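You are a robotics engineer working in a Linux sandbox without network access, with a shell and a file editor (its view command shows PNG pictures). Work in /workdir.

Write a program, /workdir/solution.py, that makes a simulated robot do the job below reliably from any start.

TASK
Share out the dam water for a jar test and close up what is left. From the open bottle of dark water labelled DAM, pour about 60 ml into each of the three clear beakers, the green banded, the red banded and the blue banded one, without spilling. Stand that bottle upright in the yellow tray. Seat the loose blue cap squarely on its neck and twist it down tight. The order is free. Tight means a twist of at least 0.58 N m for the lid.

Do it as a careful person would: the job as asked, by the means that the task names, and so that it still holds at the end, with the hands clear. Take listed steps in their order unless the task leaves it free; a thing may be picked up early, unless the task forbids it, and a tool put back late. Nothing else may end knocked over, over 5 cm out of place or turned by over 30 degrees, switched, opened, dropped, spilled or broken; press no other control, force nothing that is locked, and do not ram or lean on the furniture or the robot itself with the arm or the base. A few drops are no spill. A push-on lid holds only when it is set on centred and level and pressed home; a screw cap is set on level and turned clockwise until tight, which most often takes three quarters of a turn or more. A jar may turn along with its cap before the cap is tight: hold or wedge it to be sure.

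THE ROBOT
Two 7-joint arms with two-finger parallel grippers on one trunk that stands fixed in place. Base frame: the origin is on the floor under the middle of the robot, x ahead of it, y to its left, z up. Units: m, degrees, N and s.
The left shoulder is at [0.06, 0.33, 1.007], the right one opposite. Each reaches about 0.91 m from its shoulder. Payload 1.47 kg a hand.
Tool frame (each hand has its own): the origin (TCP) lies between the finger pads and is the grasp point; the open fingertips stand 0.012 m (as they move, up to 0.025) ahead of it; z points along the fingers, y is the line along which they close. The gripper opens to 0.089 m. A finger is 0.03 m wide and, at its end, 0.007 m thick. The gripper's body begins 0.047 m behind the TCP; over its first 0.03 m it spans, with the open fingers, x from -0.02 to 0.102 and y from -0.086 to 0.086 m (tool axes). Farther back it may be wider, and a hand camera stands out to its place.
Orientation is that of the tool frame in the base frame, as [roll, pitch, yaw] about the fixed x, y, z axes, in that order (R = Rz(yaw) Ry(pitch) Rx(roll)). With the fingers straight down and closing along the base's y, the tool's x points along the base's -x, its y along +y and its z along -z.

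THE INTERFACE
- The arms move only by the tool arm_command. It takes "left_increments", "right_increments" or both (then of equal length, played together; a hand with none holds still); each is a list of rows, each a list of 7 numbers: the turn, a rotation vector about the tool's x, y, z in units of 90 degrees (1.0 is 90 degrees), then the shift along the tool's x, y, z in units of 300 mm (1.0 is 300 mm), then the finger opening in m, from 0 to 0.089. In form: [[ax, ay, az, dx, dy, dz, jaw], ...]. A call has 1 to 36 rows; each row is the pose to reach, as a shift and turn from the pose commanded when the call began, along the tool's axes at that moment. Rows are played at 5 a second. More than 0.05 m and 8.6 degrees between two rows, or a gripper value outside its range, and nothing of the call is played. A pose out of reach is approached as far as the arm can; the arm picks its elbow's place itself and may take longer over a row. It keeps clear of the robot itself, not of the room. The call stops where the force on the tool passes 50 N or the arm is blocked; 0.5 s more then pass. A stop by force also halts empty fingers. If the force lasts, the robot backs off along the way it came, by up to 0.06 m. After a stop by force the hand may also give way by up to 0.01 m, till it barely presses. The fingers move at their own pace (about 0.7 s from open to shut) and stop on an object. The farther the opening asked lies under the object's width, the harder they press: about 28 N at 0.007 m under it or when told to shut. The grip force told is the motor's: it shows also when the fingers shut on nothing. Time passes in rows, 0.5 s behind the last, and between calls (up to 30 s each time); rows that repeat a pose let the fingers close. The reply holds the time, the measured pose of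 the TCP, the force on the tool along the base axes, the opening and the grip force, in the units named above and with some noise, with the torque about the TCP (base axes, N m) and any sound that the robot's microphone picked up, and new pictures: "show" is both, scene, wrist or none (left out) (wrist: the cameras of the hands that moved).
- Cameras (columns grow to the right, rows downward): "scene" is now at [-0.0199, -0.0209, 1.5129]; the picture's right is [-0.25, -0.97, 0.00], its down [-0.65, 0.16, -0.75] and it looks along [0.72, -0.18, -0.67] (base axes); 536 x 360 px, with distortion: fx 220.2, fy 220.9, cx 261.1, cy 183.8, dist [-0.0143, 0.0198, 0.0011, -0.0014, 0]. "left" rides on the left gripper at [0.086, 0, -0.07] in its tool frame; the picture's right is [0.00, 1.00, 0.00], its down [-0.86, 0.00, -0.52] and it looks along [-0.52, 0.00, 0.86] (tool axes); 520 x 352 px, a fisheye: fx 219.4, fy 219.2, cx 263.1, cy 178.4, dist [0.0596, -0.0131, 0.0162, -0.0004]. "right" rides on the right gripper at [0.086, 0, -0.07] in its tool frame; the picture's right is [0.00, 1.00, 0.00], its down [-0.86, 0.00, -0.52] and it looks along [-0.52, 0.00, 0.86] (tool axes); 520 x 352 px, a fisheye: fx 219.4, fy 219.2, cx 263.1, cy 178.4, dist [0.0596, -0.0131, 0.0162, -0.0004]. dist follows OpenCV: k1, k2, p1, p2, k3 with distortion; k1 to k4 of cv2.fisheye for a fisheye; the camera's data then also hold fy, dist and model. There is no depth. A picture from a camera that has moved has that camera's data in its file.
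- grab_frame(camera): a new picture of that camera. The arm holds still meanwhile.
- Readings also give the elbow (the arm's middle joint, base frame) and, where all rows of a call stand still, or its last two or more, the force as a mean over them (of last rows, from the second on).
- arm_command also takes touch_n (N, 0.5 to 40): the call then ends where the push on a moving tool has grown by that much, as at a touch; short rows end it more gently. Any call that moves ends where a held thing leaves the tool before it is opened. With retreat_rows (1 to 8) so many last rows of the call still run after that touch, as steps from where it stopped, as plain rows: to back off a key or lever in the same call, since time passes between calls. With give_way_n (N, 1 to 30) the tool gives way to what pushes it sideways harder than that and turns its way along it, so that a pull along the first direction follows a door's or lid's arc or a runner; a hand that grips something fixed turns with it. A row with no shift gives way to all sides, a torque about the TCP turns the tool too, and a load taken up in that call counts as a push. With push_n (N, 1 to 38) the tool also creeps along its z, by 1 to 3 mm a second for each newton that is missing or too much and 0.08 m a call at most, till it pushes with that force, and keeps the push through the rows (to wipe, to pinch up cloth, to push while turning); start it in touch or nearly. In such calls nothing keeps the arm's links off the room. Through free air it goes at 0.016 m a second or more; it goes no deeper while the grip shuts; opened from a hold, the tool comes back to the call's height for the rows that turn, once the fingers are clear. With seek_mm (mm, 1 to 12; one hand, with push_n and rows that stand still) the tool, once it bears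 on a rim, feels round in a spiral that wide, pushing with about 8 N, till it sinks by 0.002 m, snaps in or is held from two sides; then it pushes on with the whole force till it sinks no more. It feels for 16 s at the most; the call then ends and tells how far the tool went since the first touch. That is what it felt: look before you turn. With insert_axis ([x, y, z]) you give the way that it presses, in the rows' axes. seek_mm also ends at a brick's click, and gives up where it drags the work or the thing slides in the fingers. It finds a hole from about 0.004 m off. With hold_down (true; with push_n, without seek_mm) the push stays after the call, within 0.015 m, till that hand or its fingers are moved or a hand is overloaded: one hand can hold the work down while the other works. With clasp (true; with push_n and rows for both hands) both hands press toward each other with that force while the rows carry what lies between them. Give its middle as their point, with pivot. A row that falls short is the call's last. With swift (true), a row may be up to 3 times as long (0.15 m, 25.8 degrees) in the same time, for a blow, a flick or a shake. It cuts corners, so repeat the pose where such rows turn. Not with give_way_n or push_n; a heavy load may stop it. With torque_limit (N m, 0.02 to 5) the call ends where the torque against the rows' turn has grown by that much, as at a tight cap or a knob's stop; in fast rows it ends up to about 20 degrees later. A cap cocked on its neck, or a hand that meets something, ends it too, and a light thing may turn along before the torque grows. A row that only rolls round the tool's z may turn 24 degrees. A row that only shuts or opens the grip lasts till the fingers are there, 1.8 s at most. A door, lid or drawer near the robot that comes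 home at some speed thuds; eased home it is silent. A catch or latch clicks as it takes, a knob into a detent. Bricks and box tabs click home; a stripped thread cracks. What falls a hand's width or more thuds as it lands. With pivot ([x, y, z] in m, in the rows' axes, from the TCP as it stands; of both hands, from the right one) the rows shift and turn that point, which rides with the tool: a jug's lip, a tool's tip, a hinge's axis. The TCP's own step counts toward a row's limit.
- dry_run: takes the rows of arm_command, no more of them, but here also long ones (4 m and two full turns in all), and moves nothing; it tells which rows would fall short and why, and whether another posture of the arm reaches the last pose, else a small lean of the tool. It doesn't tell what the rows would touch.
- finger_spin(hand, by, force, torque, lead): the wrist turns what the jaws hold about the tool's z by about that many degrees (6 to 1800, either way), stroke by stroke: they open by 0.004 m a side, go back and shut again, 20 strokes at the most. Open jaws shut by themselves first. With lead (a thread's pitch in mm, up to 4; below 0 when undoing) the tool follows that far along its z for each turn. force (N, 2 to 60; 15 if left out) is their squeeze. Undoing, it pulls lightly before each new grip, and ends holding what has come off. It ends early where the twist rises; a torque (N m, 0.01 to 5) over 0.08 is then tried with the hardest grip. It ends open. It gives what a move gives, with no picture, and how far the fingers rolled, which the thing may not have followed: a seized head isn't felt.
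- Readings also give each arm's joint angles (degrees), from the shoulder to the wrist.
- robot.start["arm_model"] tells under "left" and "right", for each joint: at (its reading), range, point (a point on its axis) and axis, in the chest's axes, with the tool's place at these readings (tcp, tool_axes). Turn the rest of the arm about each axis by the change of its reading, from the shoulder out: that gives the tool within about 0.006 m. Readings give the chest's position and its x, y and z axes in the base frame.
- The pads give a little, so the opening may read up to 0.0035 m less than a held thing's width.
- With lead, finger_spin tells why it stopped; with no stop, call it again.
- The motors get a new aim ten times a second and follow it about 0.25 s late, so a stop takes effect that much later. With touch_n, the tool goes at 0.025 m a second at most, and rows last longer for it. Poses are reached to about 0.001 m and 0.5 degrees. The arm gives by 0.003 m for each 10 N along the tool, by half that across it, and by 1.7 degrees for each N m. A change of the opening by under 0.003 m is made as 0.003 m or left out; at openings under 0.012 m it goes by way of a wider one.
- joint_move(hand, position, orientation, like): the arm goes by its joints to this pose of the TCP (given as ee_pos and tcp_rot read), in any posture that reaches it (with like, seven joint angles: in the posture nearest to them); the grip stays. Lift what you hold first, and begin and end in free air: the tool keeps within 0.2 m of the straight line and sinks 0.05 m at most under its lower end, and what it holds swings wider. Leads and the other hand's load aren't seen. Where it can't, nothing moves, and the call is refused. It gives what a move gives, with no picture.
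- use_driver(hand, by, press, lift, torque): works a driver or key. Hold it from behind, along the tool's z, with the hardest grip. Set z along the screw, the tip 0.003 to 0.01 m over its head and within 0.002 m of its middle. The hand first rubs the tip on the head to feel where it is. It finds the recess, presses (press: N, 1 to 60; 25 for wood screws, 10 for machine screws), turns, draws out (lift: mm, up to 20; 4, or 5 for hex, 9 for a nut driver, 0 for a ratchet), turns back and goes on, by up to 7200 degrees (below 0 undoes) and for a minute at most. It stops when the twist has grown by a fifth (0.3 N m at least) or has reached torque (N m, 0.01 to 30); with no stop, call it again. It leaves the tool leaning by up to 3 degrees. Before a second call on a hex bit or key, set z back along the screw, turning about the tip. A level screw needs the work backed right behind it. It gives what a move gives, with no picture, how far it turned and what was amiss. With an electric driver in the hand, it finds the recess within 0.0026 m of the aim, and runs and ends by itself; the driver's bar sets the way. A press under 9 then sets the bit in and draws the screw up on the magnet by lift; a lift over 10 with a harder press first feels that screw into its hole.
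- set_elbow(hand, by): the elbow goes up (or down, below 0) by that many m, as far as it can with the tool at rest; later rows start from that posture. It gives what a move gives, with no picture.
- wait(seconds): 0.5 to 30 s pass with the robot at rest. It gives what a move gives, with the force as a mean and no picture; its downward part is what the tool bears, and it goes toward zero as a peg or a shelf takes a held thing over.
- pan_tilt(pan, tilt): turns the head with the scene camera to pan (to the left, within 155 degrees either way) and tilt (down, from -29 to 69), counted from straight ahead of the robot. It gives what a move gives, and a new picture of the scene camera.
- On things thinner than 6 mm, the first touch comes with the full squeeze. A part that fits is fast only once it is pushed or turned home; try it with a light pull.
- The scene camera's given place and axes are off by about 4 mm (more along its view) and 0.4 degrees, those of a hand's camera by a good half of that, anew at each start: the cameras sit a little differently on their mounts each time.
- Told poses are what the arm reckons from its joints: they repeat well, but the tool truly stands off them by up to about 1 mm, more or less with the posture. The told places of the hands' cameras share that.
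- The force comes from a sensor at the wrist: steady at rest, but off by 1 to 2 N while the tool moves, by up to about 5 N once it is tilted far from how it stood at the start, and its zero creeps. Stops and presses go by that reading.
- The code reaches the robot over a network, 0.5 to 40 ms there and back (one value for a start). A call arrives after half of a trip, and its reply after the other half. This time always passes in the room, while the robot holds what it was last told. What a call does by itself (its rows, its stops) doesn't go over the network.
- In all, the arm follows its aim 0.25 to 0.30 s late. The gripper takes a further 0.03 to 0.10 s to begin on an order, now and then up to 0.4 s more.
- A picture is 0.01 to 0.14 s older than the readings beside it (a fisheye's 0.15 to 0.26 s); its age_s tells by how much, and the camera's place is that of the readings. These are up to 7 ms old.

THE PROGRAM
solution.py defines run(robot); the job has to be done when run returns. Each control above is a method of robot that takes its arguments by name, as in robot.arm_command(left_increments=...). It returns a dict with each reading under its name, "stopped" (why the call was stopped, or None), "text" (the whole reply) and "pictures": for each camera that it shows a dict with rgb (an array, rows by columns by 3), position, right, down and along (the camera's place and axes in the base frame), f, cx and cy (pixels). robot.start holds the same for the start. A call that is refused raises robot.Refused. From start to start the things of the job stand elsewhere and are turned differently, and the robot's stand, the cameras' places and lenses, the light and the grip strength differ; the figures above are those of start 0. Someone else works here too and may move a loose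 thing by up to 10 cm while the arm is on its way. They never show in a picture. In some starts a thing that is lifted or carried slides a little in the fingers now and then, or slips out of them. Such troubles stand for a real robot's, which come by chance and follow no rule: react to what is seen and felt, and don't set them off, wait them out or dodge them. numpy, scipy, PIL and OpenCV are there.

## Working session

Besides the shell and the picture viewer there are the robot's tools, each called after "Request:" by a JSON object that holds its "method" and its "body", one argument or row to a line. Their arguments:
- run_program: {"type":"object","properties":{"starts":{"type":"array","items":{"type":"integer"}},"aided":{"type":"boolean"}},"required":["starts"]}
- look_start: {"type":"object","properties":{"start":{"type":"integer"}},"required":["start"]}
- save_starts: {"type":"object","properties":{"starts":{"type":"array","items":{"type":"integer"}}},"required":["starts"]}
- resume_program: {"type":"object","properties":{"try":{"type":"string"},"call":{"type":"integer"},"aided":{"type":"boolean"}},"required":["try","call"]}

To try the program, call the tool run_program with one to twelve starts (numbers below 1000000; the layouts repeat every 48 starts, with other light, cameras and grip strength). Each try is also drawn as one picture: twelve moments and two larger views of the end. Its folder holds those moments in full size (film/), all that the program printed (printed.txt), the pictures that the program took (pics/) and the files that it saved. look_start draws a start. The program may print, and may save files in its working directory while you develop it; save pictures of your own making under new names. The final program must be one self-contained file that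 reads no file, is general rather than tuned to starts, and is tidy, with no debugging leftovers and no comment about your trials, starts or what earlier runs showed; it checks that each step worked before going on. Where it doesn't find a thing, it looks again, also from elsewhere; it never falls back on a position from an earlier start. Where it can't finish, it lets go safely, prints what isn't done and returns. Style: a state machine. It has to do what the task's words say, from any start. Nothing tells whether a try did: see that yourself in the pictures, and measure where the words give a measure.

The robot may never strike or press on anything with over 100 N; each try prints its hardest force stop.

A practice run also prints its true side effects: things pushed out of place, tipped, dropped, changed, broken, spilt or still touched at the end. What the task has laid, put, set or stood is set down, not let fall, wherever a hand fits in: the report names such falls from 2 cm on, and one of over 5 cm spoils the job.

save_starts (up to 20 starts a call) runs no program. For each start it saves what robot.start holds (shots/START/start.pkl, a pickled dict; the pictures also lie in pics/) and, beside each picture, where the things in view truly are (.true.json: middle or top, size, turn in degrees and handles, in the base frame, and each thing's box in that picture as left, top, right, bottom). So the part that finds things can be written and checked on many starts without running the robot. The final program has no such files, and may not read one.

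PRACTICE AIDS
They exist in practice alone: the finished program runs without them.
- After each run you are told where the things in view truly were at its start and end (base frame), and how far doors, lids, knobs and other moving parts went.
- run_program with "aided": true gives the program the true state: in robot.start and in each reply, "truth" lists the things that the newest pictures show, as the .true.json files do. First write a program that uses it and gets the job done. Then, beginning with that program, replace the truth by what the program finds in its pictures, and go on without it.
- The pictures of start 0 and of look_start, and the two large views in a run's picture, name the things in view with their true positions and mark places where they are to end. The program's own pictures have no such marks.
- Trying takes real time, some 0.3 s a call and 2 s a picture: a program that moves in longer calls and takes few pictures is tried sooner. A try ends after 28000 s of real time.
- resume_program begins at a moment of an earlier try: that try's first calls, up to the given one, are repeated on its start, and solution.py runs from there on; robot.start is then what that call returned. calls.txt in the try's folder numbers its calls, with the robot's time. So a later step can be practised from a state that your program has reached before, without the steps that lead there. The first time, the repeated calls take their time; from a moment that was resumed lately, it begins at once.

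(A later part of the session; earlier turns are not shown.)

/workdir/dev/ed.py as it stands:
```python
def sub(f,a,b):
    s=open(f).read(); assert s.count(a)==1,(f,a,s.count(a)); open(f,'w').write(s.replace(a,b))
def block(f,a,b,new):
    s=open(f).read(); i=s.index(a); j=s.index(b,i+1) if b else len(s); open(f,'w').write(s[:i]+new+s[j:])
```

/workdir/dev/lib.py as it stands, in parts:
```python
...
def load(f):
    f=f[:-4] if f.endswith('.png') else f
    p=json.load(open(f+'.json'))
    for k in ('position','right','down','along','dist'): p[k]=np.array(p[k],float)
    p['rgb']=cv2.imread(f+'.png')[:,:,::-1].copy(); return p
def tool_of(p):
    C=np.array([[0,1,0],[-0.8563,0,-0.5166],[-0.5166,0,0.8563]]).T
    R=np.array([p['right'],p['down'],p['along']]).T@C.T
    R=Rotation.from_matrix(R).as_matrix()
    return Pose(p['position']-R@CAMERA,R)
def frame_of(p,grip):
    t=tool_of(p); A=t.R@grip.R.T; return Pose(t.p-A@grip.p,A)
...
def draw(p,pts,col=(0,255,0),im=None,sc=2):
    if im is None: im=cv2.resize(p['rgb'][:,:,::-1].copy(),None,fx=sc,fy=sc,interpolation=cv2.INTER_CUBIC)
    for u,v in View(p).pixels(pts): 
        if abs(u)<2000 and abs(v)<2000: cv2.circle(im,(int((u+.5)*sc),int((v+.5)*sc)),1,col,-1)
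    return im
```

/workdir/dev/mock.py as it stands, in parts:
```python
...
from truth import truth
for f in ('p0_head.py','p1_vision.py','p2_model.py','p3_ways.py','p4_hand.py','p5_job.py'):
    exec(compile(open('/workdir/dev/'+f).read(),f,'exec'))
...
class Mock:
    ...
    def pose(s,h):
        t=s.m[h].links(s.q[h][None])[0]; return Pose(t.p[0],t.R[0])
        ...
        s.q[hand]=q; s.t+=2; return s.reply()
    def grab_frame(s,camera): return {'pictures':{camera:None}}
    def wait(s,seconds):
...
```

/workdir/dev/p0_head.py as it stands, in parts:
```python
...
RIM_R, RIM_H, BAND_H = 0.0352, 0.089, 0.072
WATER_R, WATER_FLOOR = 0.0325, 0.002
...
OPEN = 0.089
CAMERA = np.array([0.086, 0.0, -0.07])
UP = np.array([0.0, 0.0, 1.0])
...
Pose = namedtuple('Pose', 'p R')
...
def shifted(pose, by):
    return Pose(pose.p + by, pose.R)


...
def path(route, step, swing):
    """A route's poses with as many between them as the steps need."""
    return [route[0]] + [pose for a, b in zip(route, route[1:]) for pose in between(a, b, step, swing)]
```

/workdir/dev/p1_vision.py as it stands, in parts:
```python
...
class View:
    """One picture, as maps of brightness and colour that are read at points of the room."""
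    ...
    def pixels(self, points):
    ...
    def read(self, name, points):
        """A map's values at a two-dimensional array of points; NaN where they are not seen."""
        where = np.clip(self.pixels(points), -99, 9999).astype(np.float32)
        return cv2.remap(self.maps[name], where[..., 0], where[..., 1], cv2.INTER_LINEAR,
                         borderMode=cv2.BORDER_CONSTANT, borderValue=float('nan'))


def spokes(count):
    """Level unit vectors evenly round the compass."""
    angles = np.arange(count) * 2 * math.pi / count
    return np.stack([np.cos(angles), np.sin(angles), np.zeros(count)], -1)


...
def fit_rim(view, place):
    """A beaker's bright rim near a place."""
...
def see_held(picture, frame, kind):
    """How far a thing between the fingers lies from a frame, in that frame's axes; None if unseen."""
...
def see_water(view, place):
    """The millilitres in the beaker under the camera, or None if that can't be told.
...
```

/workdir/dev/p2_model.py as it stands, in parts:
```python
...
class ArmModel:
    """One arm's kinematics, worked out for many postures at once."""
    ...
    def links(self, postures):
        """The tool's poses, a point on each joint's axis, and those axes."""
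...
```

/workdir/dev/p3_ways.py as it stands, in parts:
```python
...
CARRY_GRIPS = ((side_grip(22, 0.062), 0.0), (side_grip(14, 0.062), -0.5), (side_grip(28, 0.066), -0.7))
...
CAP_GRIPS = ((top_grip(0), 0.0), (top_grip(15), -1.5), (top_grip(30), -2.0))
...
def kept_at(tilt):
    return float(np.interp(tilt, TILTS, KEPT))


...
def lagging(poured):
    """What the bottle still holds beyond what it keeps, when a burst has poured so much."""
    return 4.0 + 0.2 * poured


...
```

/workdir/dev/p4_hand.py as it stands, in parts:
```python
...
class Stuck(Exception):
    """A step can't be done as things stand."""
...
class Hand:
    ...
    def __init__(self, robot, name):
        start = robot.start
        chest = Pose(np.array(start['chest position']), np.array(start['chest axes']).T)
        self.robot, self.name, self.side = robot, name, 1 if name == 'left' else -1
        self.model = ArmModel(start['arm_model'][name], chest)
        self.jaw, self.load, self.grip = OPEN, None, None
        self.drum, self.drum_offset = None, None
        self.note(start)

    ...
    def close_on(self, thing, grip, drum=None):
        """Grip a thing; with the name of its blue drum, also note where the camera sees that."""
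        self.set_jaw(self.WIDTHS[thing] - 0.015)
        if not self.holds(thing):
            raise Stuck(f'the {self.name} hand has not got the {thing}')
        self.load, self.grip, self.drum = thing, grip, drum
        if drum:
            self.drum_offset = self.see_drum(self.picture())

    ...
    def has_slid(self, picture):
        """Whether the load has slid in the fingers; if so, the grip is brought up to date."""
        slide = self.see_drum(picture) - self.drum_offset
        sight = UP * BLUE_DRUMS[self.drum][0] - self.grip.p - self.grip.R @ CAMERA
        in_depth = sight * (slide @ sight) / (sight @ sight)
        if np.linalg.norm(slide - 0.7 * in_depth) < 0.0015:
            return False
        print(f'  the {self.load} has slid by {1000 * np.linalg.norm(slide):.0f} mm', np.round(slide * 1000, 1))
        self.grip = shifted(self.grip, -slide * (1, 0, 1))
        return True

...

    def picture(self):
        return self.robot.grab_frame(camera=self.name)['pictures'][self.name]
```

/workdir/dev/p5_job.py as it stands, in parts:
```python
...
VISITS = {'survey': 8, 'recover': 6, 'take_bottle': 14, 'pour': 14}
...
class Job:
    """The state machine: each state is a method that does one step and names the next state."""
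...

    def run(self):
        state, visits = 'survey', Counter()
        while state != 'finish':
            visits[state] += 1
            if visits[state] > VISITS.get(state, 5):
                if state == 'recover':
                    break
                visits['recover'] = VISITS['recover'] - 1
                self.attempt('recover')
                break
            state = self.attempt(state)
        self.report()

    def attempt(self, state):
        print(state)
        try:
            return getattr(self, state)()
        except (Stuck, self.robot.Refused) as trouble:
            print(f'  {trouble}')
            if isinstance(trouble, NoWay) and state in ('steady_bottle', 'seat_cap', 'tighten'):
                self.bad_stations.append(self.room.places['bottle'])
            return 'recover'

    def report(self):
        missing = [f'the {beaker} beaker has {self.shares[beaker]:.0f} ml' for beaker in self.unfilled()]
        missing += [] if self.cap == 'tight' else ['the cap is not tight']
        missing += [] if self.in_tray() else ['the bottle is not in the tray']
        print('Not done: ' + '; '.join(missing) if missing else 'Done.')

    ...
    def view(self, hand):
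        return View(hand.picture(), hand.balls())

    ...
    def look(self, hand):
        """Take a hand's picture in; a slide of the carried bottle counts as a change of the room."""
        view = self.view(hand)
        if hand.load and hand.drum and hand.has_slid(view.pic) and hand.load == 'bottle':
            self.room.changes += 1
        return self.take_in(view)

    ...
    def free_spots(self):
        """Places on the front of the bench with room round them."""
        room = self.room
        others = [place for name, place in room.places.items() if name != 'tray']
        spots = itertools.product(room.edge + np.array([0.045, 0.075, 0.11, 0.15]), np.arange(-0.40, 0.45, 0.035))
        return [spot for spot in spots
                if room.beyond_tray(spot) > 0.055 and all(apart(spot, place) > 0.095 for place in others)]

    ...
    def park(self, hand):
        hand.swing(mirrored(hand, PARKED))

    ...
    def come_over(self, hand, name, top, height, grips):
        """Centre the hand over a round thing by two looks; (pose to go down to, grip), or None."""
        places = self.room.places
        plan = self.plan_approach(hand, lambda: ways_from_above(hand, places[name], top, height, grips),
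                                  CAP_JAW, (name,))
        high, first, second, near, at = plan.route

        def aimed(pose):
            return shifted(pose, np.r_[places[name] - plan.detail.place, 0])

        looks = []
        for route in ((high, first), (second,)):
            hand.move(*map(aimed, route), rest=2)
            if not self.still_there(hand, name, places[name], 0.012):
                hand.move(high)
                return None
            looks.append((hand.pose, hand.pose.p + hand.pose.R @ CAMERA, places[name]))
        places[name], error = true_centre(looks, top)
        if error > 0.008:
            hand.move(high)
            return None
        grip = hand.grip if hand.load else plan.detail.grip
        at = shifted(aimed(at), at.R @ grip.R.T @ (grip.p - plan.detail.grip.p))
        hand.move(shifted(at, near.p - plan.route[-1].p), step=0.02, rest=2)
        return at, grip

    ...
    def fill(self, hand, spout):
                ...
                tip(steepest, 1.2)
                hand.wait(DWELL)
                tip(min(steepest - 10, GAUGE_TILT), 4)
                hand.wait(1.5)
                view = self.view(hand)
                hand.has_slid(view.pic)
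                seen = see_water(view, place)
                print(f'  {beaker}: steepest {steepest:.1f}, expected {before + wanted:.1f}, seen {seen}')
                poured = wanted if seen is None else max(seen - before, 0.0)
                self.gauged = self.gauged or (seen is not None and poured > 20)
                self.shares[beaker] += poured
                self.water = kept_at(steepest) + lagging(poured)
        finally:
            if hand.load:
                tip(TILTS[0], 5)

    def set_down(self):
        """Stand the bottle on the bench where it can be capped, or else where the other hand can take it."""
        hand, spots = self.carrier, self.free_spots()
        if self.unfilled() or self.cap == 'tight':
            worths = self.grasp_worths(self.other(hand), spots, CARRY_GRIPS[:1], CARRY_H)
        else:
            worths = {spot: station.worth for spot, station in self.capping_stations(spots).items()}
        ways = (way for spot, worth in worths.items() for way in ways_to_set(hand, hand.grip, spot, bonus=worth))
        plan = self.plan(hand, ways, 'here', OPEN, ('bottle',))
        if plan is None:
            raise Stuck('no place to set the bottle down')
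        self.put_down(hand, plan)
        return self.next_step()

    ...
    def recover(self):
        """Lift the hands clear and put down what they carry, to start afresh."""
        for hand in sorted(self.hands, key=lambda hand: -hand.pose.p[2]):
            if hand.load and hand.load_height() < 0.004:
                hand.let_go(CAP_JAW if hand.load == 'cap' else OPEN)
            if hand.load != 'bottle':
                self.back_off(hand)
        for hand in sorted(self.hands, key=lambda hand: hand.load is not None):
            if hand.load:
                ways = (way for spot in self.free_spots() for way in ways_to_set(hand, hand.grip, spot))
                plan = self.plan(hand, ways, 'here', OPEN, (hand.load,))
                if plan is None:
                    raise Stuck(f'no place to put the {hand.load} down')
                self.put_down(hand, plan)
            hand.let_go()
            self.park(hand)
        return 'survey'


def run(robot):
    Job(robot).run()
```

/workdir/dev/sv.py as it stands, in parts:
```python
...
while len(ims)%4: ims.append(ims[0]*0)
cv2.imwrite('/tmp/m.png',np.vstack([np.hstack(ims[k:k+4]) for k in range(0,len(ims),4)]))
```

Request:
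{"method": "run_program", "body": {
  "starts": [2,4,9],
  "aided": true
}}

```text
start 2: the program ran to its end; ended at 475 s after 292 calls; force stops 0; side effects: none; picture: runs/017_start2/film.png
truly, at the start (base frame, m): sample bottle middle [0.76, 0.255, 0.946], turned 2.0 degrees; green banded beaker middle [0.757, -0.057, 0.925], turned -81.0 degrees; red banded beaker middle [0.592, -0.216, 0.925], turned -60.0 degrees; blue banded beaker middle [0.711, -0.185, 0.925], turned -166.0 degrees; yellow fittings tray top [0.727, 0.557, 0.883], turned 83.0 degrees
truly, at the end (base frame, m): sample bottle middle [0.722, 0.54, 0.95], turned 36.0 degrees; green banded beaker middle [0.757, -0.057, 0.925], turned -81.0 degrees; red banded beaker middle [0.592, -0.216, 0.925], turned -60.0 degrees; blue banded beaker middle [0.711, -0.185, 0.925], turned -166.0 degrees; yellow fittings tray top [0.727, 0.557, 0.883], turned 83.0 degrees; lid middle [0.722, 0.54, 1.013], turned -10.0 degrees
truly, parts that move: turbidity meter power button slides from 0 (shut) to 3 (open) mm: -0 at the start, -0 to -0 on the way, -0 at the end; acidity meter read button slides from 0 (shut) to 3 (open) mm: -0 at the start, -0 to -0 on the way, -0 at the end; acidity meter power button slides from 0 (shut) to 3 (open) mm: -0 at the start, -0 to -0 on the way, -0 at the end; electrode arm slides from 0 (shut) to 90 (open) mm: 0.1 at the start, 0.1 to 0.1 on the way, 0.1 at the end; ball valve handle turns from 0 (shut) to 90 (open) degrees: -0 at the start, -0 to -0 on the way, -0 at the end; turbidity meter read button slides from 0 (shut) to 3 (open) mm: -0 at the start, -0 to -0 on the way, -0 at the end; pump rollers turns from 0 (shut) to 360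 (open) degrees: -0 at the start, -0 to -0 on the way, -0 at the end; turbidity meter zero button slides from 0 (shut) to 3 (open) mm: -0 at the start, -0 to -0 on the way, -0 at the end
survey
take_bottle
  weigh left None t=56.3 -1.289 +- 0.038
  weigh left bottle t=94.9 -4.096 +- 0.033
pour
  the bottle has slid by 2 mm [1.  1.5 0.1]
pour
  blue: steepest 66.1, expected 40.0, seen 12.739677429199219
  blue: steepest 73.2, expected 52.7, seen 58.64868699083776
pour
  green: steepest 77.8, expected 40.0, seen 33.54964699706725
  the bottle has slid by 2 mm [-0.2  1.6  1.1]
  green: steepest 80.7, expected 60.0, seen 60.67113533417785
pour
  the bottle has slid by 2 mm [ 0.2  1.7 -0.8]
pour
  red: steepest 85.8, expected 40.0, seen 39.044487955730304
  red: steepest 88.0, expected 60.0, seen 59.871719482242234
pour
set_down
  weigh left bottle t=248.2 -2.367 +- 0.050
  weigh left None t=291.0 -1.460 +- 0.052
  total 179.19154180725783
take_cap
steady_bottle
seat_cap
  the cap has slid by 2 mm [0.9 1.7 1.1]
  the cap has slid by 4 mm [-2.2  3.1 -0.5]
  cocking by 14
  cap at 0.1383
  the cap has slid by 3 mm [ 0.   2.9 -0.1]
  cap at 0.1376
  cap at 0.1376
  the cap has slid by 3 mm [-0.2  2.8 -0.1]
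  cap at 0.1280
seat_cap
  the cap has slid by 3 mm [2.4 1.6 0.7]
  the cap has slid by 4 mm [-2.2  3.1 -0.3]
  cap at 0.1343
  the cap has slid by 3 mm [ 0.1  2.8 -0.3]
  cap at 0.1339
  cap at 0.1339
  the cap has slid by 3 mm [-0.   2.8 -0. ]
  cap at 0.1250
tighten
  fingers rolled: 262.0 / strokes: 4 / stopped: the twist at the wrist rose to the torque asked for
  twist 0.22
  twist 0.35
  twist 0.51
  twist 0.67
leave_bottle
take_bottle
stand_in_tray
survey
Done.

start 4: the program ran to its end; ended at 438 s after 267 calls; force stops 0; side effects: none; picture: runs/017_start4/film.png
truly, at the start (base frame, m): sample bottle middle [0.758, -0.115, 0.946], turned -175.0 degrees; green banded beaker middle [0.751, -0.215, 0.925], turned 65.0 degrees; red banded beaker middle [0.774, -0.378, 0.925], turned -43.0 degrees; blue banded beaker middle [0.648, -0.404, 0.925], turned 174.0 degrees; yellow fittings tray top [0.695, 0.318, 0.883], turned -55.0 degrees
truly, at the end (base frame, m): sample bottle middle [0.703, 0.33, 0.95], turned -120.0 degrees; green banded beaker middle [0.751, -0.215, 0.925], turned 65.0 degrees; red banded beaker middle [0.774, -0.378, 0.925], turned -43.0 degrees; blue banded beaker middle [0.648, -0.404, 0.925], turned 174.0 degrees; yellow fittings tray top [0.695, 0.318, 0.883], turned -55.0 degrees; lid middle [0.703, 0.33, 1.013], turned -1.0 degrees; fittings tray middle [0.695, 0.318, 0.9], turned -55.0 degrees
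truly, parts that move: ball valve handle turns from 0 (shut) to 90 (open) degrees: -0 at the start, -0 to -0 on the way, -0 at the end; turbidity meter zero button slides from 0 (shut) to 3 (open) mm: -0 at the start, -0 to -0 on the way, -0 at the end; turbidity meter read button slides from 0 (shut) to 3 (open) mm: -0 at the start, -0 to -0 on the way, -0 at the end; turbidity meter power button slides from 0 (shut) to 3 (open) mm: -0 at the start, -0 to -0 on the way, -0 at the end; pump rollers turns from 0 (shut) to 360 (open) degrees: -0 at the start, -0 to -0 on the way, -0 at the end; dosing pump dose dial turns from 0 (shut) to 120 (open) degrees: -0 at the start, -0 to -0 on the way, -0 at the end; elbows drawer slides from 0 (shut) to 368 (open) mm: 0 at the start, 0 to 0 on the way, 0 at the end; vials drawer slides from 0 (shut) to 368 (open) mm: 0 at the start, 0 to 0 on the way, 0 at the end
survey
take_bottle
  weigh right None t=54.6 -1.257 +- 0.022
  weigh right bottle t=92.6 -3.909 +- 0.030
pour
  red: steepest 66.1, expected 40.0, seen 12.849434852600098
  red: steepest 73.2, expected 52.8, seen 60.04572907583235
pour
  blue: steepest 77.7, expected 40.0, seen 34.51938891602078
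  blue: steepest 80.5, expected 60.0, seen 62.80041854124216
pour
  green: steepest 85.5, expected 40.0, seen 37.48662330265139
  green: steepest 88.1, expected 60.0, seen 59.98959708757415
pour
set_down
  weigh right bottle t=230.1 -2.135 +- 0.026
  weigh right None t=272.4 -1.098 +- 0.024
  total 182.83574470464865
take_cap
steady_bottle
seat_cap
  the cap has slid by 3 mm [ 1.9 -1.6  0.6]
  cocking by 5
  cap at 0.1248
  cap at 0.1247
tighten
  fingers rolled: 253.0 / strokes: 4 / stopped: the twist at the wrist rose to the torque asked for
  twist 0.11
  twist 0.34
  twist 0.44
  twist 0.63
  twist 0.79
leave_bottle
take_bottle
stand_in_tray
survey
Done.

start 9: the program ran to its end; ended at 436 s after 281 calls; force stops 0; side effects: none; picture: runs/017_start9/film.png
truly, at the start (base frame, m): sample bottle middle [0.793, -0.161, 0.946], turned 112.0 degrees; green banded beaker middle [0.669, -0.322, 0.925], turned -176.0 degrees; red banded beaker middle [0.717, -0.511, 0.925], turned 93.0 degrees; blue banded beaker middle [0.816, -0.363, 0.925], turned -60.0 degrees; yellow fittings tray top [0.743, 0.123, 0.883], turned 137.0 degrees; lid middle [0.68, -0.105, 0.888], turned 0.0 degrees; fittings tray middle [0.743, 0.123, 0.9], turned 137.0 degrees
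truly, at the end (base frame, m): sample bottle middle [0.739, 0.134, 0.95], turned 135.0 degrees; green banded beaker middle [0.669, -0.322, 0.925], turned -176.0 degrees; red banded beaker middle [0.717, -0.511, 0.925], turned 93.0 degrees; blue banded beaker middle [0.816, -0.363, 0.925], turned -60.0 degrees; yellow fittings tray top [0.743, 0.123, 0.883], turned 137.0 degrees; lid middle [0.739, 0.134, 1.013], turned 152.0 degrees; fittings tray middle [0.743, 0.123, 0.9], turned 137.0 degrees
truly, parts that move: ball valve handle turns from 0 (shut) to 90 (open) degrees: -0 at the start, -0 to -0 on the way, -0 at the end; turbidity meter zero button slides from 0 (shut) to 3 (open) mm: -0 at the start, -0 to -0 on the way, -0 at the end; turbidity meter read button slides from 0 (shut) to 3 (open) mm: -0 at the start, -0 to -0 on the way, -0 at the end; elbows drawer slides from 0 (shut) to 368 (open) mm: 0 at the start, 0 to 0 on the way, 0 at the end; pump rollers turns from 0 (shut) to 360 (open) degrees: -0 at the start, -0 to -0 on the way, -0 at the end; dosing pump dose dial turns from 0 (shut) to 120 (open) degrees: -0 at the start, -0 to -0 on the way, -0 at the end; turbidity meter power button slides from 0 (shut) to 3 (open) mm: -0 at the start, -0 to -0 on the way, -0 at the end
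survey
take_bottle
  weigh right None t=55.1 -2.485 +- 0.051
  weigh right bottle t=93.4 -5.147 +- 0.035
pour
  red: steepest 66.1, expected 40.0, seen 8.424939155578613
  red: steepest 73.3, expected 48.4, seen 52.19025842718306
  red: steepest 73.4, expected 60.0, seen 62.262042575699766
pour
  blue: steepest 78.8, expected 40.0, seen 44.88666481593562
  blue: steepest 79.8, expected 60.0, seen 48.6146300507372
  blue: steepest 81.3, expected 60.0, seen 67.83852758718137
pour
  the bottle has slid by 4 mm [-3.   0.7 -2.1]
pour
  green: steepest 86.7, expected 40.0, seen 33.13479505463176
  green: steepest 90.3, expected 60.0, seen 59.41118658413265
pour
set_down
  weigh right bottle t=252.0 -3.604 +- 0.033
  weigh right None t=294.6 -2.691 +- 0.025
  total 189.5117567470138
take_cap
steady_bottle
seat_cap
  the cap has slid by 4 mm [-0.2 -0.2  3.6]
  the cap has slid by 3 mm [1.3 0.1 3. ]
  cocking by 9
  cap at 0.1260
  cap at 0.1258
tighten
  fingers rolled: 253.0 / strokes: 4 / stopped: the twist at the wrist rose to the torque asked for
  twist 0.11
  twist 0.33
  twist 0.49
  twist 0.65
leave_bottle
take_bottle
  the bottle has slid by 32 mm [  1.9  -0.3 -32.1]
stand_in_tray
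survey
Done.
```

```bash
cd /workdir/dev; cat > t_held.py <<'EOF'
from lib import *
import re
def rows(run):
    L=open(run+'/log.txt').read().split('\n'); out=[]; last={}
    for a,b in zip(L[::2],L[1::2]):
        if 'grab_frame' in a: out.append((a.split()[2],last))
        elif 'ee_pos' in b: last=eval(b)
    return out
if __name__=='__main__':
    run=sys.argv[1]; files=[f for f in sorted(glob.glob(run+'/pics/*.png')) if '/000_' not in f]; R=rows(run); print(len(files),len(R))
    for f,(st,last) in zip(files,R):
        h='left' if 'left' in f[-9:] else 'right'; w=last[h+'_width']
        if w>.06: continue
        p=load(f); t=tool_of(p); kind='cap' if w<.05 else ('closed' if 'tray' in st or len(sys.argv)>2 and f[-14:]>sys.argv[2] else 'bottle')
        grip=CAP_GRIPS[0][0] if kind=='cap' else CARRY_GRIPS[0][0]
        o=see_held(p,frame_of(p,grip),kind)
        print(f[-13:],kind,st[8:50].ljust(42),w,None if o is None else (o*1000).round(1),'pose diff',((t.p-last[h+'_ee_pos'])*1000).round(1))
EOF
python3 t_held.py ../runs/017_start2
```

```text
49 49
/051_left.png bottle close_on<take_bottle<take_bottle<attempt   0.0588 [-1.7 -0.2 -1.5] pose diff [ 1.1 -1.1 -0.6]
/053_left.png bottle view<look<take_bottle<take_bottle          0.0588 [-1.7 -0.1 -1.4] pose diff [ 1.3 -0.8 -0.6]
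/090_left.png bottle view<look<still_there<pour                 0.0588 [-1.7 -0.1 -1.5] pose diff [ 1.  -0.4 -0.6]
/096_left.png bottle view<look<still_there<pour                 0.0588 [-1.7 -0.1 -1.5] pose diff [ 0.8 -0.7 -0.7]
/106_left.png bottle view<fill<pour<attempt                     0.0588 [-1.7 -0.2 -1.6] pose diff [ 0.8 -0.7 -0.4]
/113_left.png bottle view<fill<pour<attempt                     0.0588 [-1.7 -0.2 -1.6] pose diff [ 0.7 -0.5 -0.1]
/120_left.png bottle view<look<still_there<pour                 0.0588 [-1.7 -0.2 -1.5] pose diff [ 1.1 -0.2 -0.5]
/129_left.png bottle view<fill<pour<attempt                     0.0588 [-1.7 -0.1 -1.5] pose diff [ 0.8 -0.4 -0.4]
/136_left.png bottle view<fill<pour<attempt                     0.0588 [-1.7 -0.1 -1.5] pose diff [ 1.2 -0.5 -0.2]
/142_left.png bottle view<look<still_there<pour                 0.0588 [-1.7 -0.2 -1.3] pose diff [ 1.2 -0.2 -0.5]
/146_left.png bottle view<look<still_there<pour                 0.0588 [-1.6 -0.2 -1.2] pose diff [ 0.9 -0.5 -0.3]
/154_left.png bottle view<fill<pour<attempt                     0.0588 [-1.6 -0.2 -1.4] pose diff [ 0.9 -0.4 -0.4]
/161_left.png bottle view<fill<pour<attempt                     0.0588 [-1.5 -0.2 -1.4] pose diff [ 0.9 -0.5  0.1]
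/240_left.png cap close_on<take_cap<attempt<run              0.0408 [-4.7 -0.5 -1.9] pose diff [ 1.2 -0.6 -0.1]
/256_left.png cap view<look<still_there<come_over            0.0408 [-4.  -0.3 -0.8] pose diff [ 1.2 -0.2 -0.1]
/258_left.png cap view<look<still_there<come_over            0.0408 [-4.7 -0.3 -1.6] pose diff [ 1.9 -0.3  0. ]
/264_left.png cap seat_cap<attempt<run<run                   0.0408 [-4.4 -0.4 -1.6] pose diff [ 1.8 -0.1 -0.2]
/266_left.png cap seat_cap<attempt<run<run                   0.0408 [-4.7 -0.4 -1.8] pose diff [ 1.7 -0.1 -0. ]
/270_left.png cap view<look<still_there<come_over            0.0408 [-4.  -0.4 -0.9] pose diff [ 1.1 -0.2  0. ]
/272_left.png cap view<look<still_there<come_over            0.0408 [-4.7 -0.3 -1.6] pose diff [ 1.9 -0.2  0.2]
/278_left.png cap seat_cap<attempt<run<run                   0.0408 [-4.7 -0.3 -1.6] pose diff [ 1.6 -0.3  0. ]
/280_left.png cap seat_cap<attempt<run<run                   0.0408 [-4.6 -0.3 -1.6] pose diff [ 1.7 -0.2 -0. ]
/319_left.png bottle close_on<take_bottle<take_bottle<attempt   0.0581 [-1.5 -0.2 17.2] pose diff [ 0.9 -0.9 -0.6]
/321_left.png bottle view<look<take_bottle<take_bottle          0.0581 [-1.4 -0.2 17.2] pose diff [ 0.8 -0.8 -0.7]
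/322_left.png closed view<look<stand_in_tray<attempt            0.0581 [-2.  -0.2 -1.6] pose diff [ 0.8 -0.9 -0.8]
/325_left.png closed view<look<stand_in_tray<attempt            0.0581 [-2.  -0.1 -1.5] pose diff [ 1.2 -0.8 -0.5]
```

```bash
cd /workdir/dev; cat t_g2.py; cat > t_gv.py <<'EOF'
from lib import *
ims=[]
for f in sys.argv[1:]:
    p,place,seen,balls=pickle.load(open(f,'rb')); v=View(p,balls); now=see_water(v,place)
    rim=fit_rim(v,place); foot=v.eye+(rim.centre-v.eye)*RIM_R/rim.radius-UP*RIM_H
    im=draw(p,foot+UP*RIM_H+spokes(40)*RIM_R,sc=3)
    if now: im=draw(p,foot+UP*(now/(math.pi*WATER_R**2*1e6)+WATER_FLOOR)+spokes(30)*WATER_R,(0,0,255),im,sc=3)
    c=(v.pixels(foot+UP*.06)*3).astype(int); im=cv2.copyMakeBorder(im,300,300,300,300,0)[c[1]+300-200:c[1]+300+200,c[0]+300-200:c[0]+300+200].copy()
    cv2.putText(im,'%s %.1f %s r%.1f s%.2f'%(f[-15:-4],seen or -1,now and round(now,1),rim.radius*1000,rim.support),(2,14),0,.5,(0,255,255)); ims.append(im)
while len(ims)%3: ims.append(ims[0]*0)
cv2.imwrite('/tmp/m.png',np.vstack([np.hstack(ims[k:k+3]) for k in range(0,len(ims),3)]))
EOF
python3 t_gv.py ../runs/017_start9/gauge_0[1-5].pkl ../runs/017_start9/gauge_07.pkl
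```

```text
from lib import *
def free(f,RR=RIM_R):
    p,place,seen,B=pickle.load(open(f,'rb')); v=View(p,B); rim=fit_rim(v,place)
    foot=v.eye+(rim.centre-v.eye)*RR/rim.radius-UP*RIM_H
    out=spokes(144); lev=(seen or 0)/3546+WATER_FLOOR; R=WATER_R; c=foot.copy()
    floor=np.nanmedian(1-v.read('dark',foot+UP*.01+out*np.array([.006,.012,.018])[:,None,None]))
    dry=np.nanmedian(1-v.read('dark',foot+out*R+UP*np.array([.045,.05,.055])[:,None,None]))
    for reach in (.003,.002):
        off=trace(v,'dark',c+UP*lev+out*R,out,reach,.2*(dry-floor)); fit,sup=fit_circle(out,off,.0003); c[:2]+=fit[:2]; R+=fit[2]
    d=v.eye-(foot+UP*lev); s=np.linalg.norm(d[:2]); u=d[:2]/s
    e=(c-foot)[:2]; k=s/(s-e@u)   # scale that puts the centre on the axis
    drop=d[2]*k
    print(f[-20:-4],'seen %5.1f'%(seen or 0),'eye %.0f %.0f'%(1000*s,1000*(v.eye-foot)[2]),'rim %.2f %.2f'%(rim.radius*1e3,rim.support),'R %.2f sup %.2f'%(R*1e3,sup),'along %.2f across %.2f'%(1e3*e@u,1e3*np.cross(u,e)),
       '| parallax lev %.1f R %.2f'%(1e3*(d[2]-drop+lev),R*k*1e3),'| scale lev %.1f'%(1e3*(d[2]*(1-WATER_R/R)+lev)),'dark %.2f'%(floor/dry))
for f in sys.argv[1:]: free(f)
```

View /tmp/m.png

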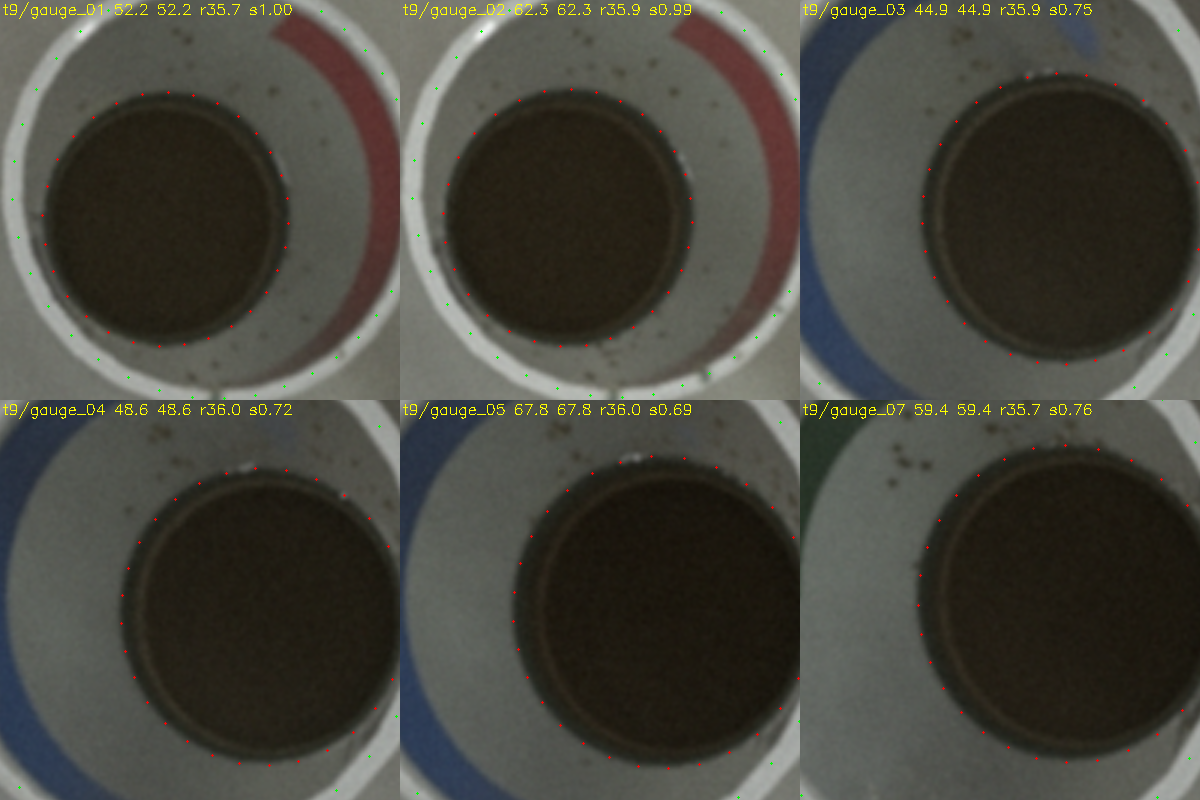

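```bash
cd /workdir/dev; cat > t_b.py <<'EOF'
from t_held import *
for run in sys.argv[1:]:
    files=[f for f in sorted(glob.glob(run+'/pics/*.png')) if '/000_' not in f]; R=rows(run)
    for h in('left','right'):
        A=[];D=[]
        for f,(st,last) in zip(files,R):
            if h not in f[-9:] or not last: continue
            t=tool_of(load(f)); A.append(np.c_[np.eye(3),t.R]); D.append((t.p-last[h+'_ee_pos'])*1000)
        A=np.concatenate(A); D=np.concatenate(D); x=np.linalg.solve(A.T@A+1e-3*np.eye(6),A.T@D); x0=np.linalg.lstsq(A[:,3:],D,rcond=None)[0]
        print(run[-12:],h,len(D)//3,'base',x[:3].round(2),'tool',x[3:].round(2),'rms %.2f'%np.std(A@x-D),'| tool only',x0.round(2),'rms %.2f'%np.std(A[:,3:]@x0-D))
EOF
python3 t_b.py ../runs/017_start* ../runs/016_start*; cat ../runs/017_start2/pics/258_left.json; grep -n "seat_cap" ../runs/017_start2/log.txt | head -8 | cut -c1-150
```

```text
s/017_start2 left 43 base [ 1.49 -0.57 -0.37] tool [-0.41 -0.01 -0.37] rms 0.14 | tool only [-0.14  0.37  0.5 ] rms 0.74
s/017_start2 right 6 base [-0.21 -0.76  0.12] tool [-0.58 -0.32 -0.25] rms 0.13 | tool only [-0.55  0.04 -0.85] rms 0.23
s/017_start4 left 19 base [-1.5   0.21 -0.48] tool [-0.36 -0.05 -0.41] rms 0.14 | tool only [-1.13 -0.44 -0.58] rms 0.64
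s/017_start4 right 22 base [ 0.36  0.76 -0.07] tool [-0.39 -0.02 -0.43] rms 0.16 | tool only [-0.49 -0.55 -0.24] rms 0.32
s/017_start9 left 15 base [ 1.15 -1.28 -0.49] tool [-0.24  0.16 -0.31] rms 0.12 | tool only [-0.23 -0.29  1.27] rms 0.44
s/017_start9 right 30 base [-0.61 -0.27 -0.07] tool [-0.33  0.03 -0.27] rms 0.18 | tool only [-0.57  0.32 -0.41] rms 0.29
/016_start13 left 39 base [-1.4   0.12 -0.39] tool [-0.4  -0.03 -0.33] rms 0.18 | tool only [-1.23  0.18 -1.  ] rms 0.53
/016_start13 right 9 base [ 0.44  0.48 -0.14] tool [-0.28 -0.09 -0.43] rms 0.10 | tool only [-0.16 -0.34  0.07] rms 0.22
/016_start41 left 18 base [-1.49  0.23 -0.36] tool [-0.39  0.07 -0.3 ] rms 0.16 | tool only [-1.04  1.03 -0.61] rms 0.56
/016_start41 right 19 base [ 0.37  0.62 -0.03] tool [-0.39  0.05 -0.3 ] rms 0.17 | tool only [-0.35 -0.46 -0.28] rms 0.29
/016_start43 left 20 base [-0.28 -1.31 -0.28] tool [-0.42  0.09 -0.24] rms 0.15 | tool only [-0.42  0.82 -0.37] rms 0.47
/016_start43 right 20 base [-0.5   0.28  0.01] tool [-0.44  0.03 -0.37] rms 0.14 | tool only [-0.63 -0.37 -0.34] rms 0.25
{"position": [0.5666, -0.0324, 1.1511], "right": [-0.8658, 0.5004, -0.0038], "down": [0.4261, 0.741, 0.5189], "along": [0.2625, 0.4476, -0.8549], "f": 219.4, "cx": 263.1, "cy": 178.4, "fy": 219.2, "dist": [0.0596, -0.0131, 0.0162, -0.0004], "model": "fisheye", "age_s": 0.194}435:218 arm_command play<move<come_over<come_over<seat_cap t=327.8 ["left joints allow a turn about the tool's z of: [190.0, -180.0]"]
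439:220 arm_command play<move<come_over<come_over<seat_cap t=331.8 ["left joints allow a turn about the tool's z of: [100.0, -270.0]"]
443:222 arm_command play<move<come_over<come_over<seat_cap t=333.6 ["left joints allow a turn about the tool's z of: [100.0, -270.0]"]
445:223 arm_command play<move<seat_cap<attempt<run t=335.0 ["left joints allow a turn about the tool's z of: [100.0, -270.0]"]
447:224 arm_command play<lower<seat_cap<attempt<run t=336.8 ["left joints allow a turn about the tool's z of: [100.0, -270.0]", "stopped in row 6 (lef
449:225 arm_command play<seat_cap<attempt<run<run t=338.6 ["left joints allow a turn about the tool's z of: [100.0, -270.0]"]
451:226 grab_frame picture<seat_cap<attempt<run<run t=None ['taken']
453:227 arm_command play<seat_cap<attempt<run<run t=341.1 ["left joints allow a turn about the tool's z of: [100.0, -270.0]", 'the left tool went sinc
```

```bash
cd /workdir/dev; cat > t_tilt.py <<'EOF'
from lib import *
import re
for run in sys.argv[1:]:
    s=int(run.split('start')[-1]); S=pickle.load(open(f'/workdir/shots/{s%48}/start.pkl','rb')); ch=Pose(np.array(S['chest position']),np.eye(3))
    L=open(run+'/log.txt').read().split('\n'); W=[(a,eval(b)) for a,b in zip(L[::2],L[1::2]) if ' wait wait<fill' in a]
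    P=[re.findall(r'(\w+): steepest ([\d.]+), expected ([\d.]+), seen ([\d.]+|None)',l)[0] for l in open(run+'/printed.txt') if 'steepest' in l]
    print(run[-12:]); sh={}; out=[]
    for (a,r),(b,st,ex,seen) in zip(W[::2],P):
        h='left' if r['left_width']<.07 else 'right'; m=ArmModel(S['arm_model'][h],ch); t=m.links(np.radians(r[h+'_joint angles'])[None])[0]
        tl=min((math.degrees(math.acos((t.R[0]@g.R.T)[2,2])) for g,_ in CARRY_GRIPS),key=lambda x:abs(x-float(st)))
        d=float(seen)-sh.get(b,0); sh[b]=float(seen); tot=sum(sh.values())
        print(f'  {b:6s} cmd {st} act {tl:.1f} poured {d:5.1f} total {tot:5.1f}  total+kept(cmd) {tot+kept_at(float(st)):.1f}  +lag {tot+kept_at(float(st))+lagging(d):.1f}')
EOF
python3 t_tilt.py ../runs/017_start* ../runs/016_start*
```

```text
s/017_start2
  blue   cmd 66.1 act 65.9 poured  12.7 total  12.7  total+kept(cmd) 237.9  +lag 244.5
  blue   cmd 73.2 act 73.5 poured  45.9 total  58.6  total+kept(cmd) 238.0  +lag 251.2
  green  cmd 77.8 act 77.7 poured  33.5 total  92.2  total+kept(cmd) 232.6  +lag 243.3
  green  cmd 80.7 act 80.6 poured  27.1 total 119.3  total+kept(cmd) 234.6  +lag 244.0
  red    cmd 85.8 act 85.9 poured  39.0 total 158.4  total+kept(cmd) 231.2  +lag 243.0
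  red    cmd 88.0 act 88.0 poured  20.8 total 179.2  total+kept(cmd) 235.2  +lag 243.4
s/017_start4
  red    cmd 66.1 act 65.9 poured  12.8 total  12.8  total+kept(cmd) 238.0  +lag 244.6
  red    cmd 73.2 act 73.2 poured  47.2 total  60.0  total+kept(cmd) 239.4  +lag 252.8
  blue   cmd 77.7 act 78.1 poured  34.5 total  94.6  total+kept(cmd) 235.8  +lag 246.7
  blue   cmd 80.5 act 80.6 poured  28.3 total 122.8  total+kept(cmd) 239.8  +lag 249.5
  green  cmd 85.5 act 85.4 poured  37.5 total 160.3  total+kept(cmd) 235.5  +lag 247.0
  green  cmd 88.1 act 88.0 poured  22.5 total 182.8  total+kept(cmd) 238.1  +lag 246.6
s/017_start9
  red    cmd 66.1 act 66.2 poured   8.4 total   8.4  total+kept(cmd) 233.6  +lag 239.3
  red    cmd 73.3 act 73.3 poured  43.8 total  52.2  total+kept(cmd) 230.7  +lag 243.4
  red    cmd 73.4 act 73.4 poured  10.1 total  62.3  total+kept(cmd) 239.9  +lag 245.9
  blue   cmd 78.8 act 79.0 poured  44.9 total 107.1  total+kept(cmd) 238.9  +lag 251.9
  blue   cmd 79.8 act 79.6 poured   3.7 total 110.9  total+kept(cmd) 233.9  +lag 238.7
  blue   cmd 81.3 act 81.3 poured  19.2 total 130.1  total+kept(cmd) 240.2  +lag 248.0
  green  cmd 86.7 act 86.8 poured  33.1 total 163.2  total+kept(cmd) 229.2  +lag 239.8
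  green  cmd 90.3 act 90.2 poured  26.3 total 189.5  total+kept(cmd) 229.4  +lag 238.7
/016_start13
  green  cmd 66.1 act 66.0 poured  12.6 total  12.6  total+kept(cmd) 237.8  +lag 244.3
  green  cmd 73.2 act 73.5 poured  48.3 total  60.9  total+kept(cmd) 240.3  +lag 253.9
  red    cmd 77.7 act 77.5 poured  33.4 total  94.4  total+kept(cmd) 235.6  +lag 246.3
  red    cmd 80.6 act 80.3 poured  29.1 total 123.4  total+kept(cmd) 239.5  +lag 249.3
  blue   cmd 85.7 act 85.9 poured  43.4 total 166.8  total+kept(cmd) 240.5  +lag 253.1
  blue   cmd 87.1 act 86.9 poured  12.6 total 179.4  total+kept(cmd) 242.3  +lag 248.8
/016_start41
  red    cmd 66.1 act 66.3 poured  14.4 total  14.4  total+kept(cmd) 239.6  +lag 246.4
  red    cmd 73.1 act 73.0 poured  43.1 total  57.5  total+kept(cmd) 237.7  +lag 250.3
  blue   cmd 77.8 act 77.9 poured  38.0 total  95.5  total+kept(cmd) 235.9  +lag 247.5
  blue   cmd 80.0 act 80.1 poured  20.3 total 115.8  total+kept(cmd) 237.2  +lag 245.2
  green  cmd 85.2 act 85.2 poured  41.1 total 157.0  total+kept(cmd) 234.4  +lag 246.6
  green  cmd 87.0 act 87.2 poured  19.7 total 176.6  total+kept(cmd) 240.3  +lag 248.2
/016_start43
  red    cmd 66.1 act 65.9 poured  16.4 total  16.4  total+kept(cmd) 241.6  +lag 248.9
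  red    cmd 73.1 act 73.1 poured  46.1 total  62.6  total+kept(cmd) 242.7  +lag 256.0
  green  cmd 77.7 act 77.5 poured  37.6 total 100.1  total+kept(cmd) 241.4  +lag 252.9
  green  cmd 79.9 act 80.0 poured  23.4 total 123.5  total+kept(cmd) 245.7  +lag 254.4
  blue   cmd 85.0 act 85.0 poured  41.2 total 164.7  total+kept(cmd) 243.7  +lag 256.0
  blue   cmd 86.9 act 87.1 poured  20.1 total 184.8  total+kept(cmd) 249.2  +lag 257.3
```

```bash
cd /workdir/dev; cat > /tmp/e.py <<'EOF'
import sys; sys.path.insert(0,'/workdir/dev')
from ed import *
sub('p0_head.py','CAMERA = np.array([0.086, 0.0, -0.07])','CAMERA = np.array([0.0856, 0.0, -0.0704])')
sub('p4_hand.py','''    def picture(self):
        return self.robot.grab_frame(camera=self.name)['pictures'][self.name]
''','''    def eye(self):
        return self.pose.p + self.pose.R @ CAMERA

    def picture(self):
        """A new picture, placed by the tool's own reading so that what it shows fits the tool's moves."""
        return {**self.robot.grab_frame(camera=self.name)['pictures'][self.name], 'position': self.eye()}
''')
sub('p5_job.py','looks.append((hand.pose, hand.pose.p + hand.pose.R @ CAMERA, places[name]))','looks.append((hand.pose, hand.eye(), places[name]))')
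sub('p4_hand.py','self.drum, self.drum_offset = None, None','self.drum, self.drum_offset, self.slide = None, None, np.zeros(3)')
sub('p4_hand.py','self.load, self.grip, self.drum = thing, grip, drum','self.load, self.grip, self.drum, self.slide = thing, grip, drum, np.zeros(3)')
sub('p4_hand.py','''        self.grip = shifted(self.grip, -slide * (1, 0, 1))
''','''        slide[1] = 0.0
        self.grip, self.slide = shifted(self.grip, -slide), self.slide + slide
''')
sub('p5_job.py','''        if hand.load and hand.drum and hand.has_slid(view.pic) and hand.load == 'bottle':
            self.room.changes += 1
''','''        if hand.load and hand.drum and hand.has_slid(view.pic):
            if np.linalg.norm(hand.slide) > 0.012:
                raise Stuck(f'the {hand.load} has to be gripped anew')
            self.room.changes += hand.load == 'bottle'
''')
sub('p5_job.py','''                poured = wanted if seen is None else max(seen - before, 0.0)
                self.gauged = self.gauged or (seen is not None and poured > 20)
                self.shares[beaker] += poured
                self.water = kept_at(steepest) + lagging(poured)
''','''                self.account(beaker, wanted if seen is None else max(seen - before, 0.0), steepest)
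                if seen is None:
                    break
''')
sub('p5_job.py','''    def set_down(self):''','''    def account(self, beaker, poured, steepest):
        """Book a burst.  What is left follows from the tilt and, once water has run, from the sum too."""
        by_tilt = kept_at(steepest) + lagging(poured)
        self.water = (by_tilt + self.water - poured) / 2 if self.gauged else by_tilt
        self.gauged = self.gauged or poured > 8
        self.shares[beaker] += poured

    def set_down(self):''')
sub('p5_job.py','np.array([0.045, 0.075, 0.11, 0.15])','np.array([0.045, 0.075, 0.11, 0.15, 0.20])')
block('p5_job.py',"    def run(self):","    def attempt(",'''    def run(self):
        state, visits = 'survey', Counter()
        while state != 'finish':
            visits[state] += 1
            state = self.attempt(state if visits[state] <= VISITS.get(state, 5) else 'give_up')
        self.report()

''')
sub('p5_job.py','''            self.park(hand)
        return 'survey'
''','''            self.park(hand)
        return 'survey'

    def give_up(self):
        """Leave everything standing safely when a step keeps failing."""
        self.attempt('recover')
        return 'finish'
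''')
sub('mock.py',"def grab_frame(s,camera): return {'pictures':{camera:None}}","def grab_frame(s,camera): return {'pictures':{camera:{}}}")
EOF
python3 /tmp/e.py; python3 mock.py 0 1 2 3
cat > tail_unscrew.py <<'EOF'


_unscrew = Job.unscrew
LEAST_THREAD = 1000


def unscrew(self):
    global LEAST_THREAD
    LEAST_THREAD = 100
    return _unscrew(self)


Job.unscrew = unscrew
EOF
./mkdev.sh tail_log.py tail_unscrew.py
```

```text
0 Done. takes 2 rec 0 cap right sim 255 cpu 9 worst [(-3.0, 'bottle', 'right'), (-2.1, 'bottle', 'left')]
1 Done. takes 2 rec 0 cap right sim 257 cpu 10 worst [(-2.9, 'bottle', 'right'), (-2.1, 'red', 'right')]
2 Done. takes 2 rec 0 cap left sim 256 cpu 11 worst [(-2.2, 'bottle', 'left'), (-2.0, 'bottle', 'right')]
3 Done. takes 2 rec 0 cap left sim 260 cpu 10 worst [(-2.5, 'bottle', 'right'), (-2.0, 'bottle', 'right')]
1551 /workdir/solution.py
```

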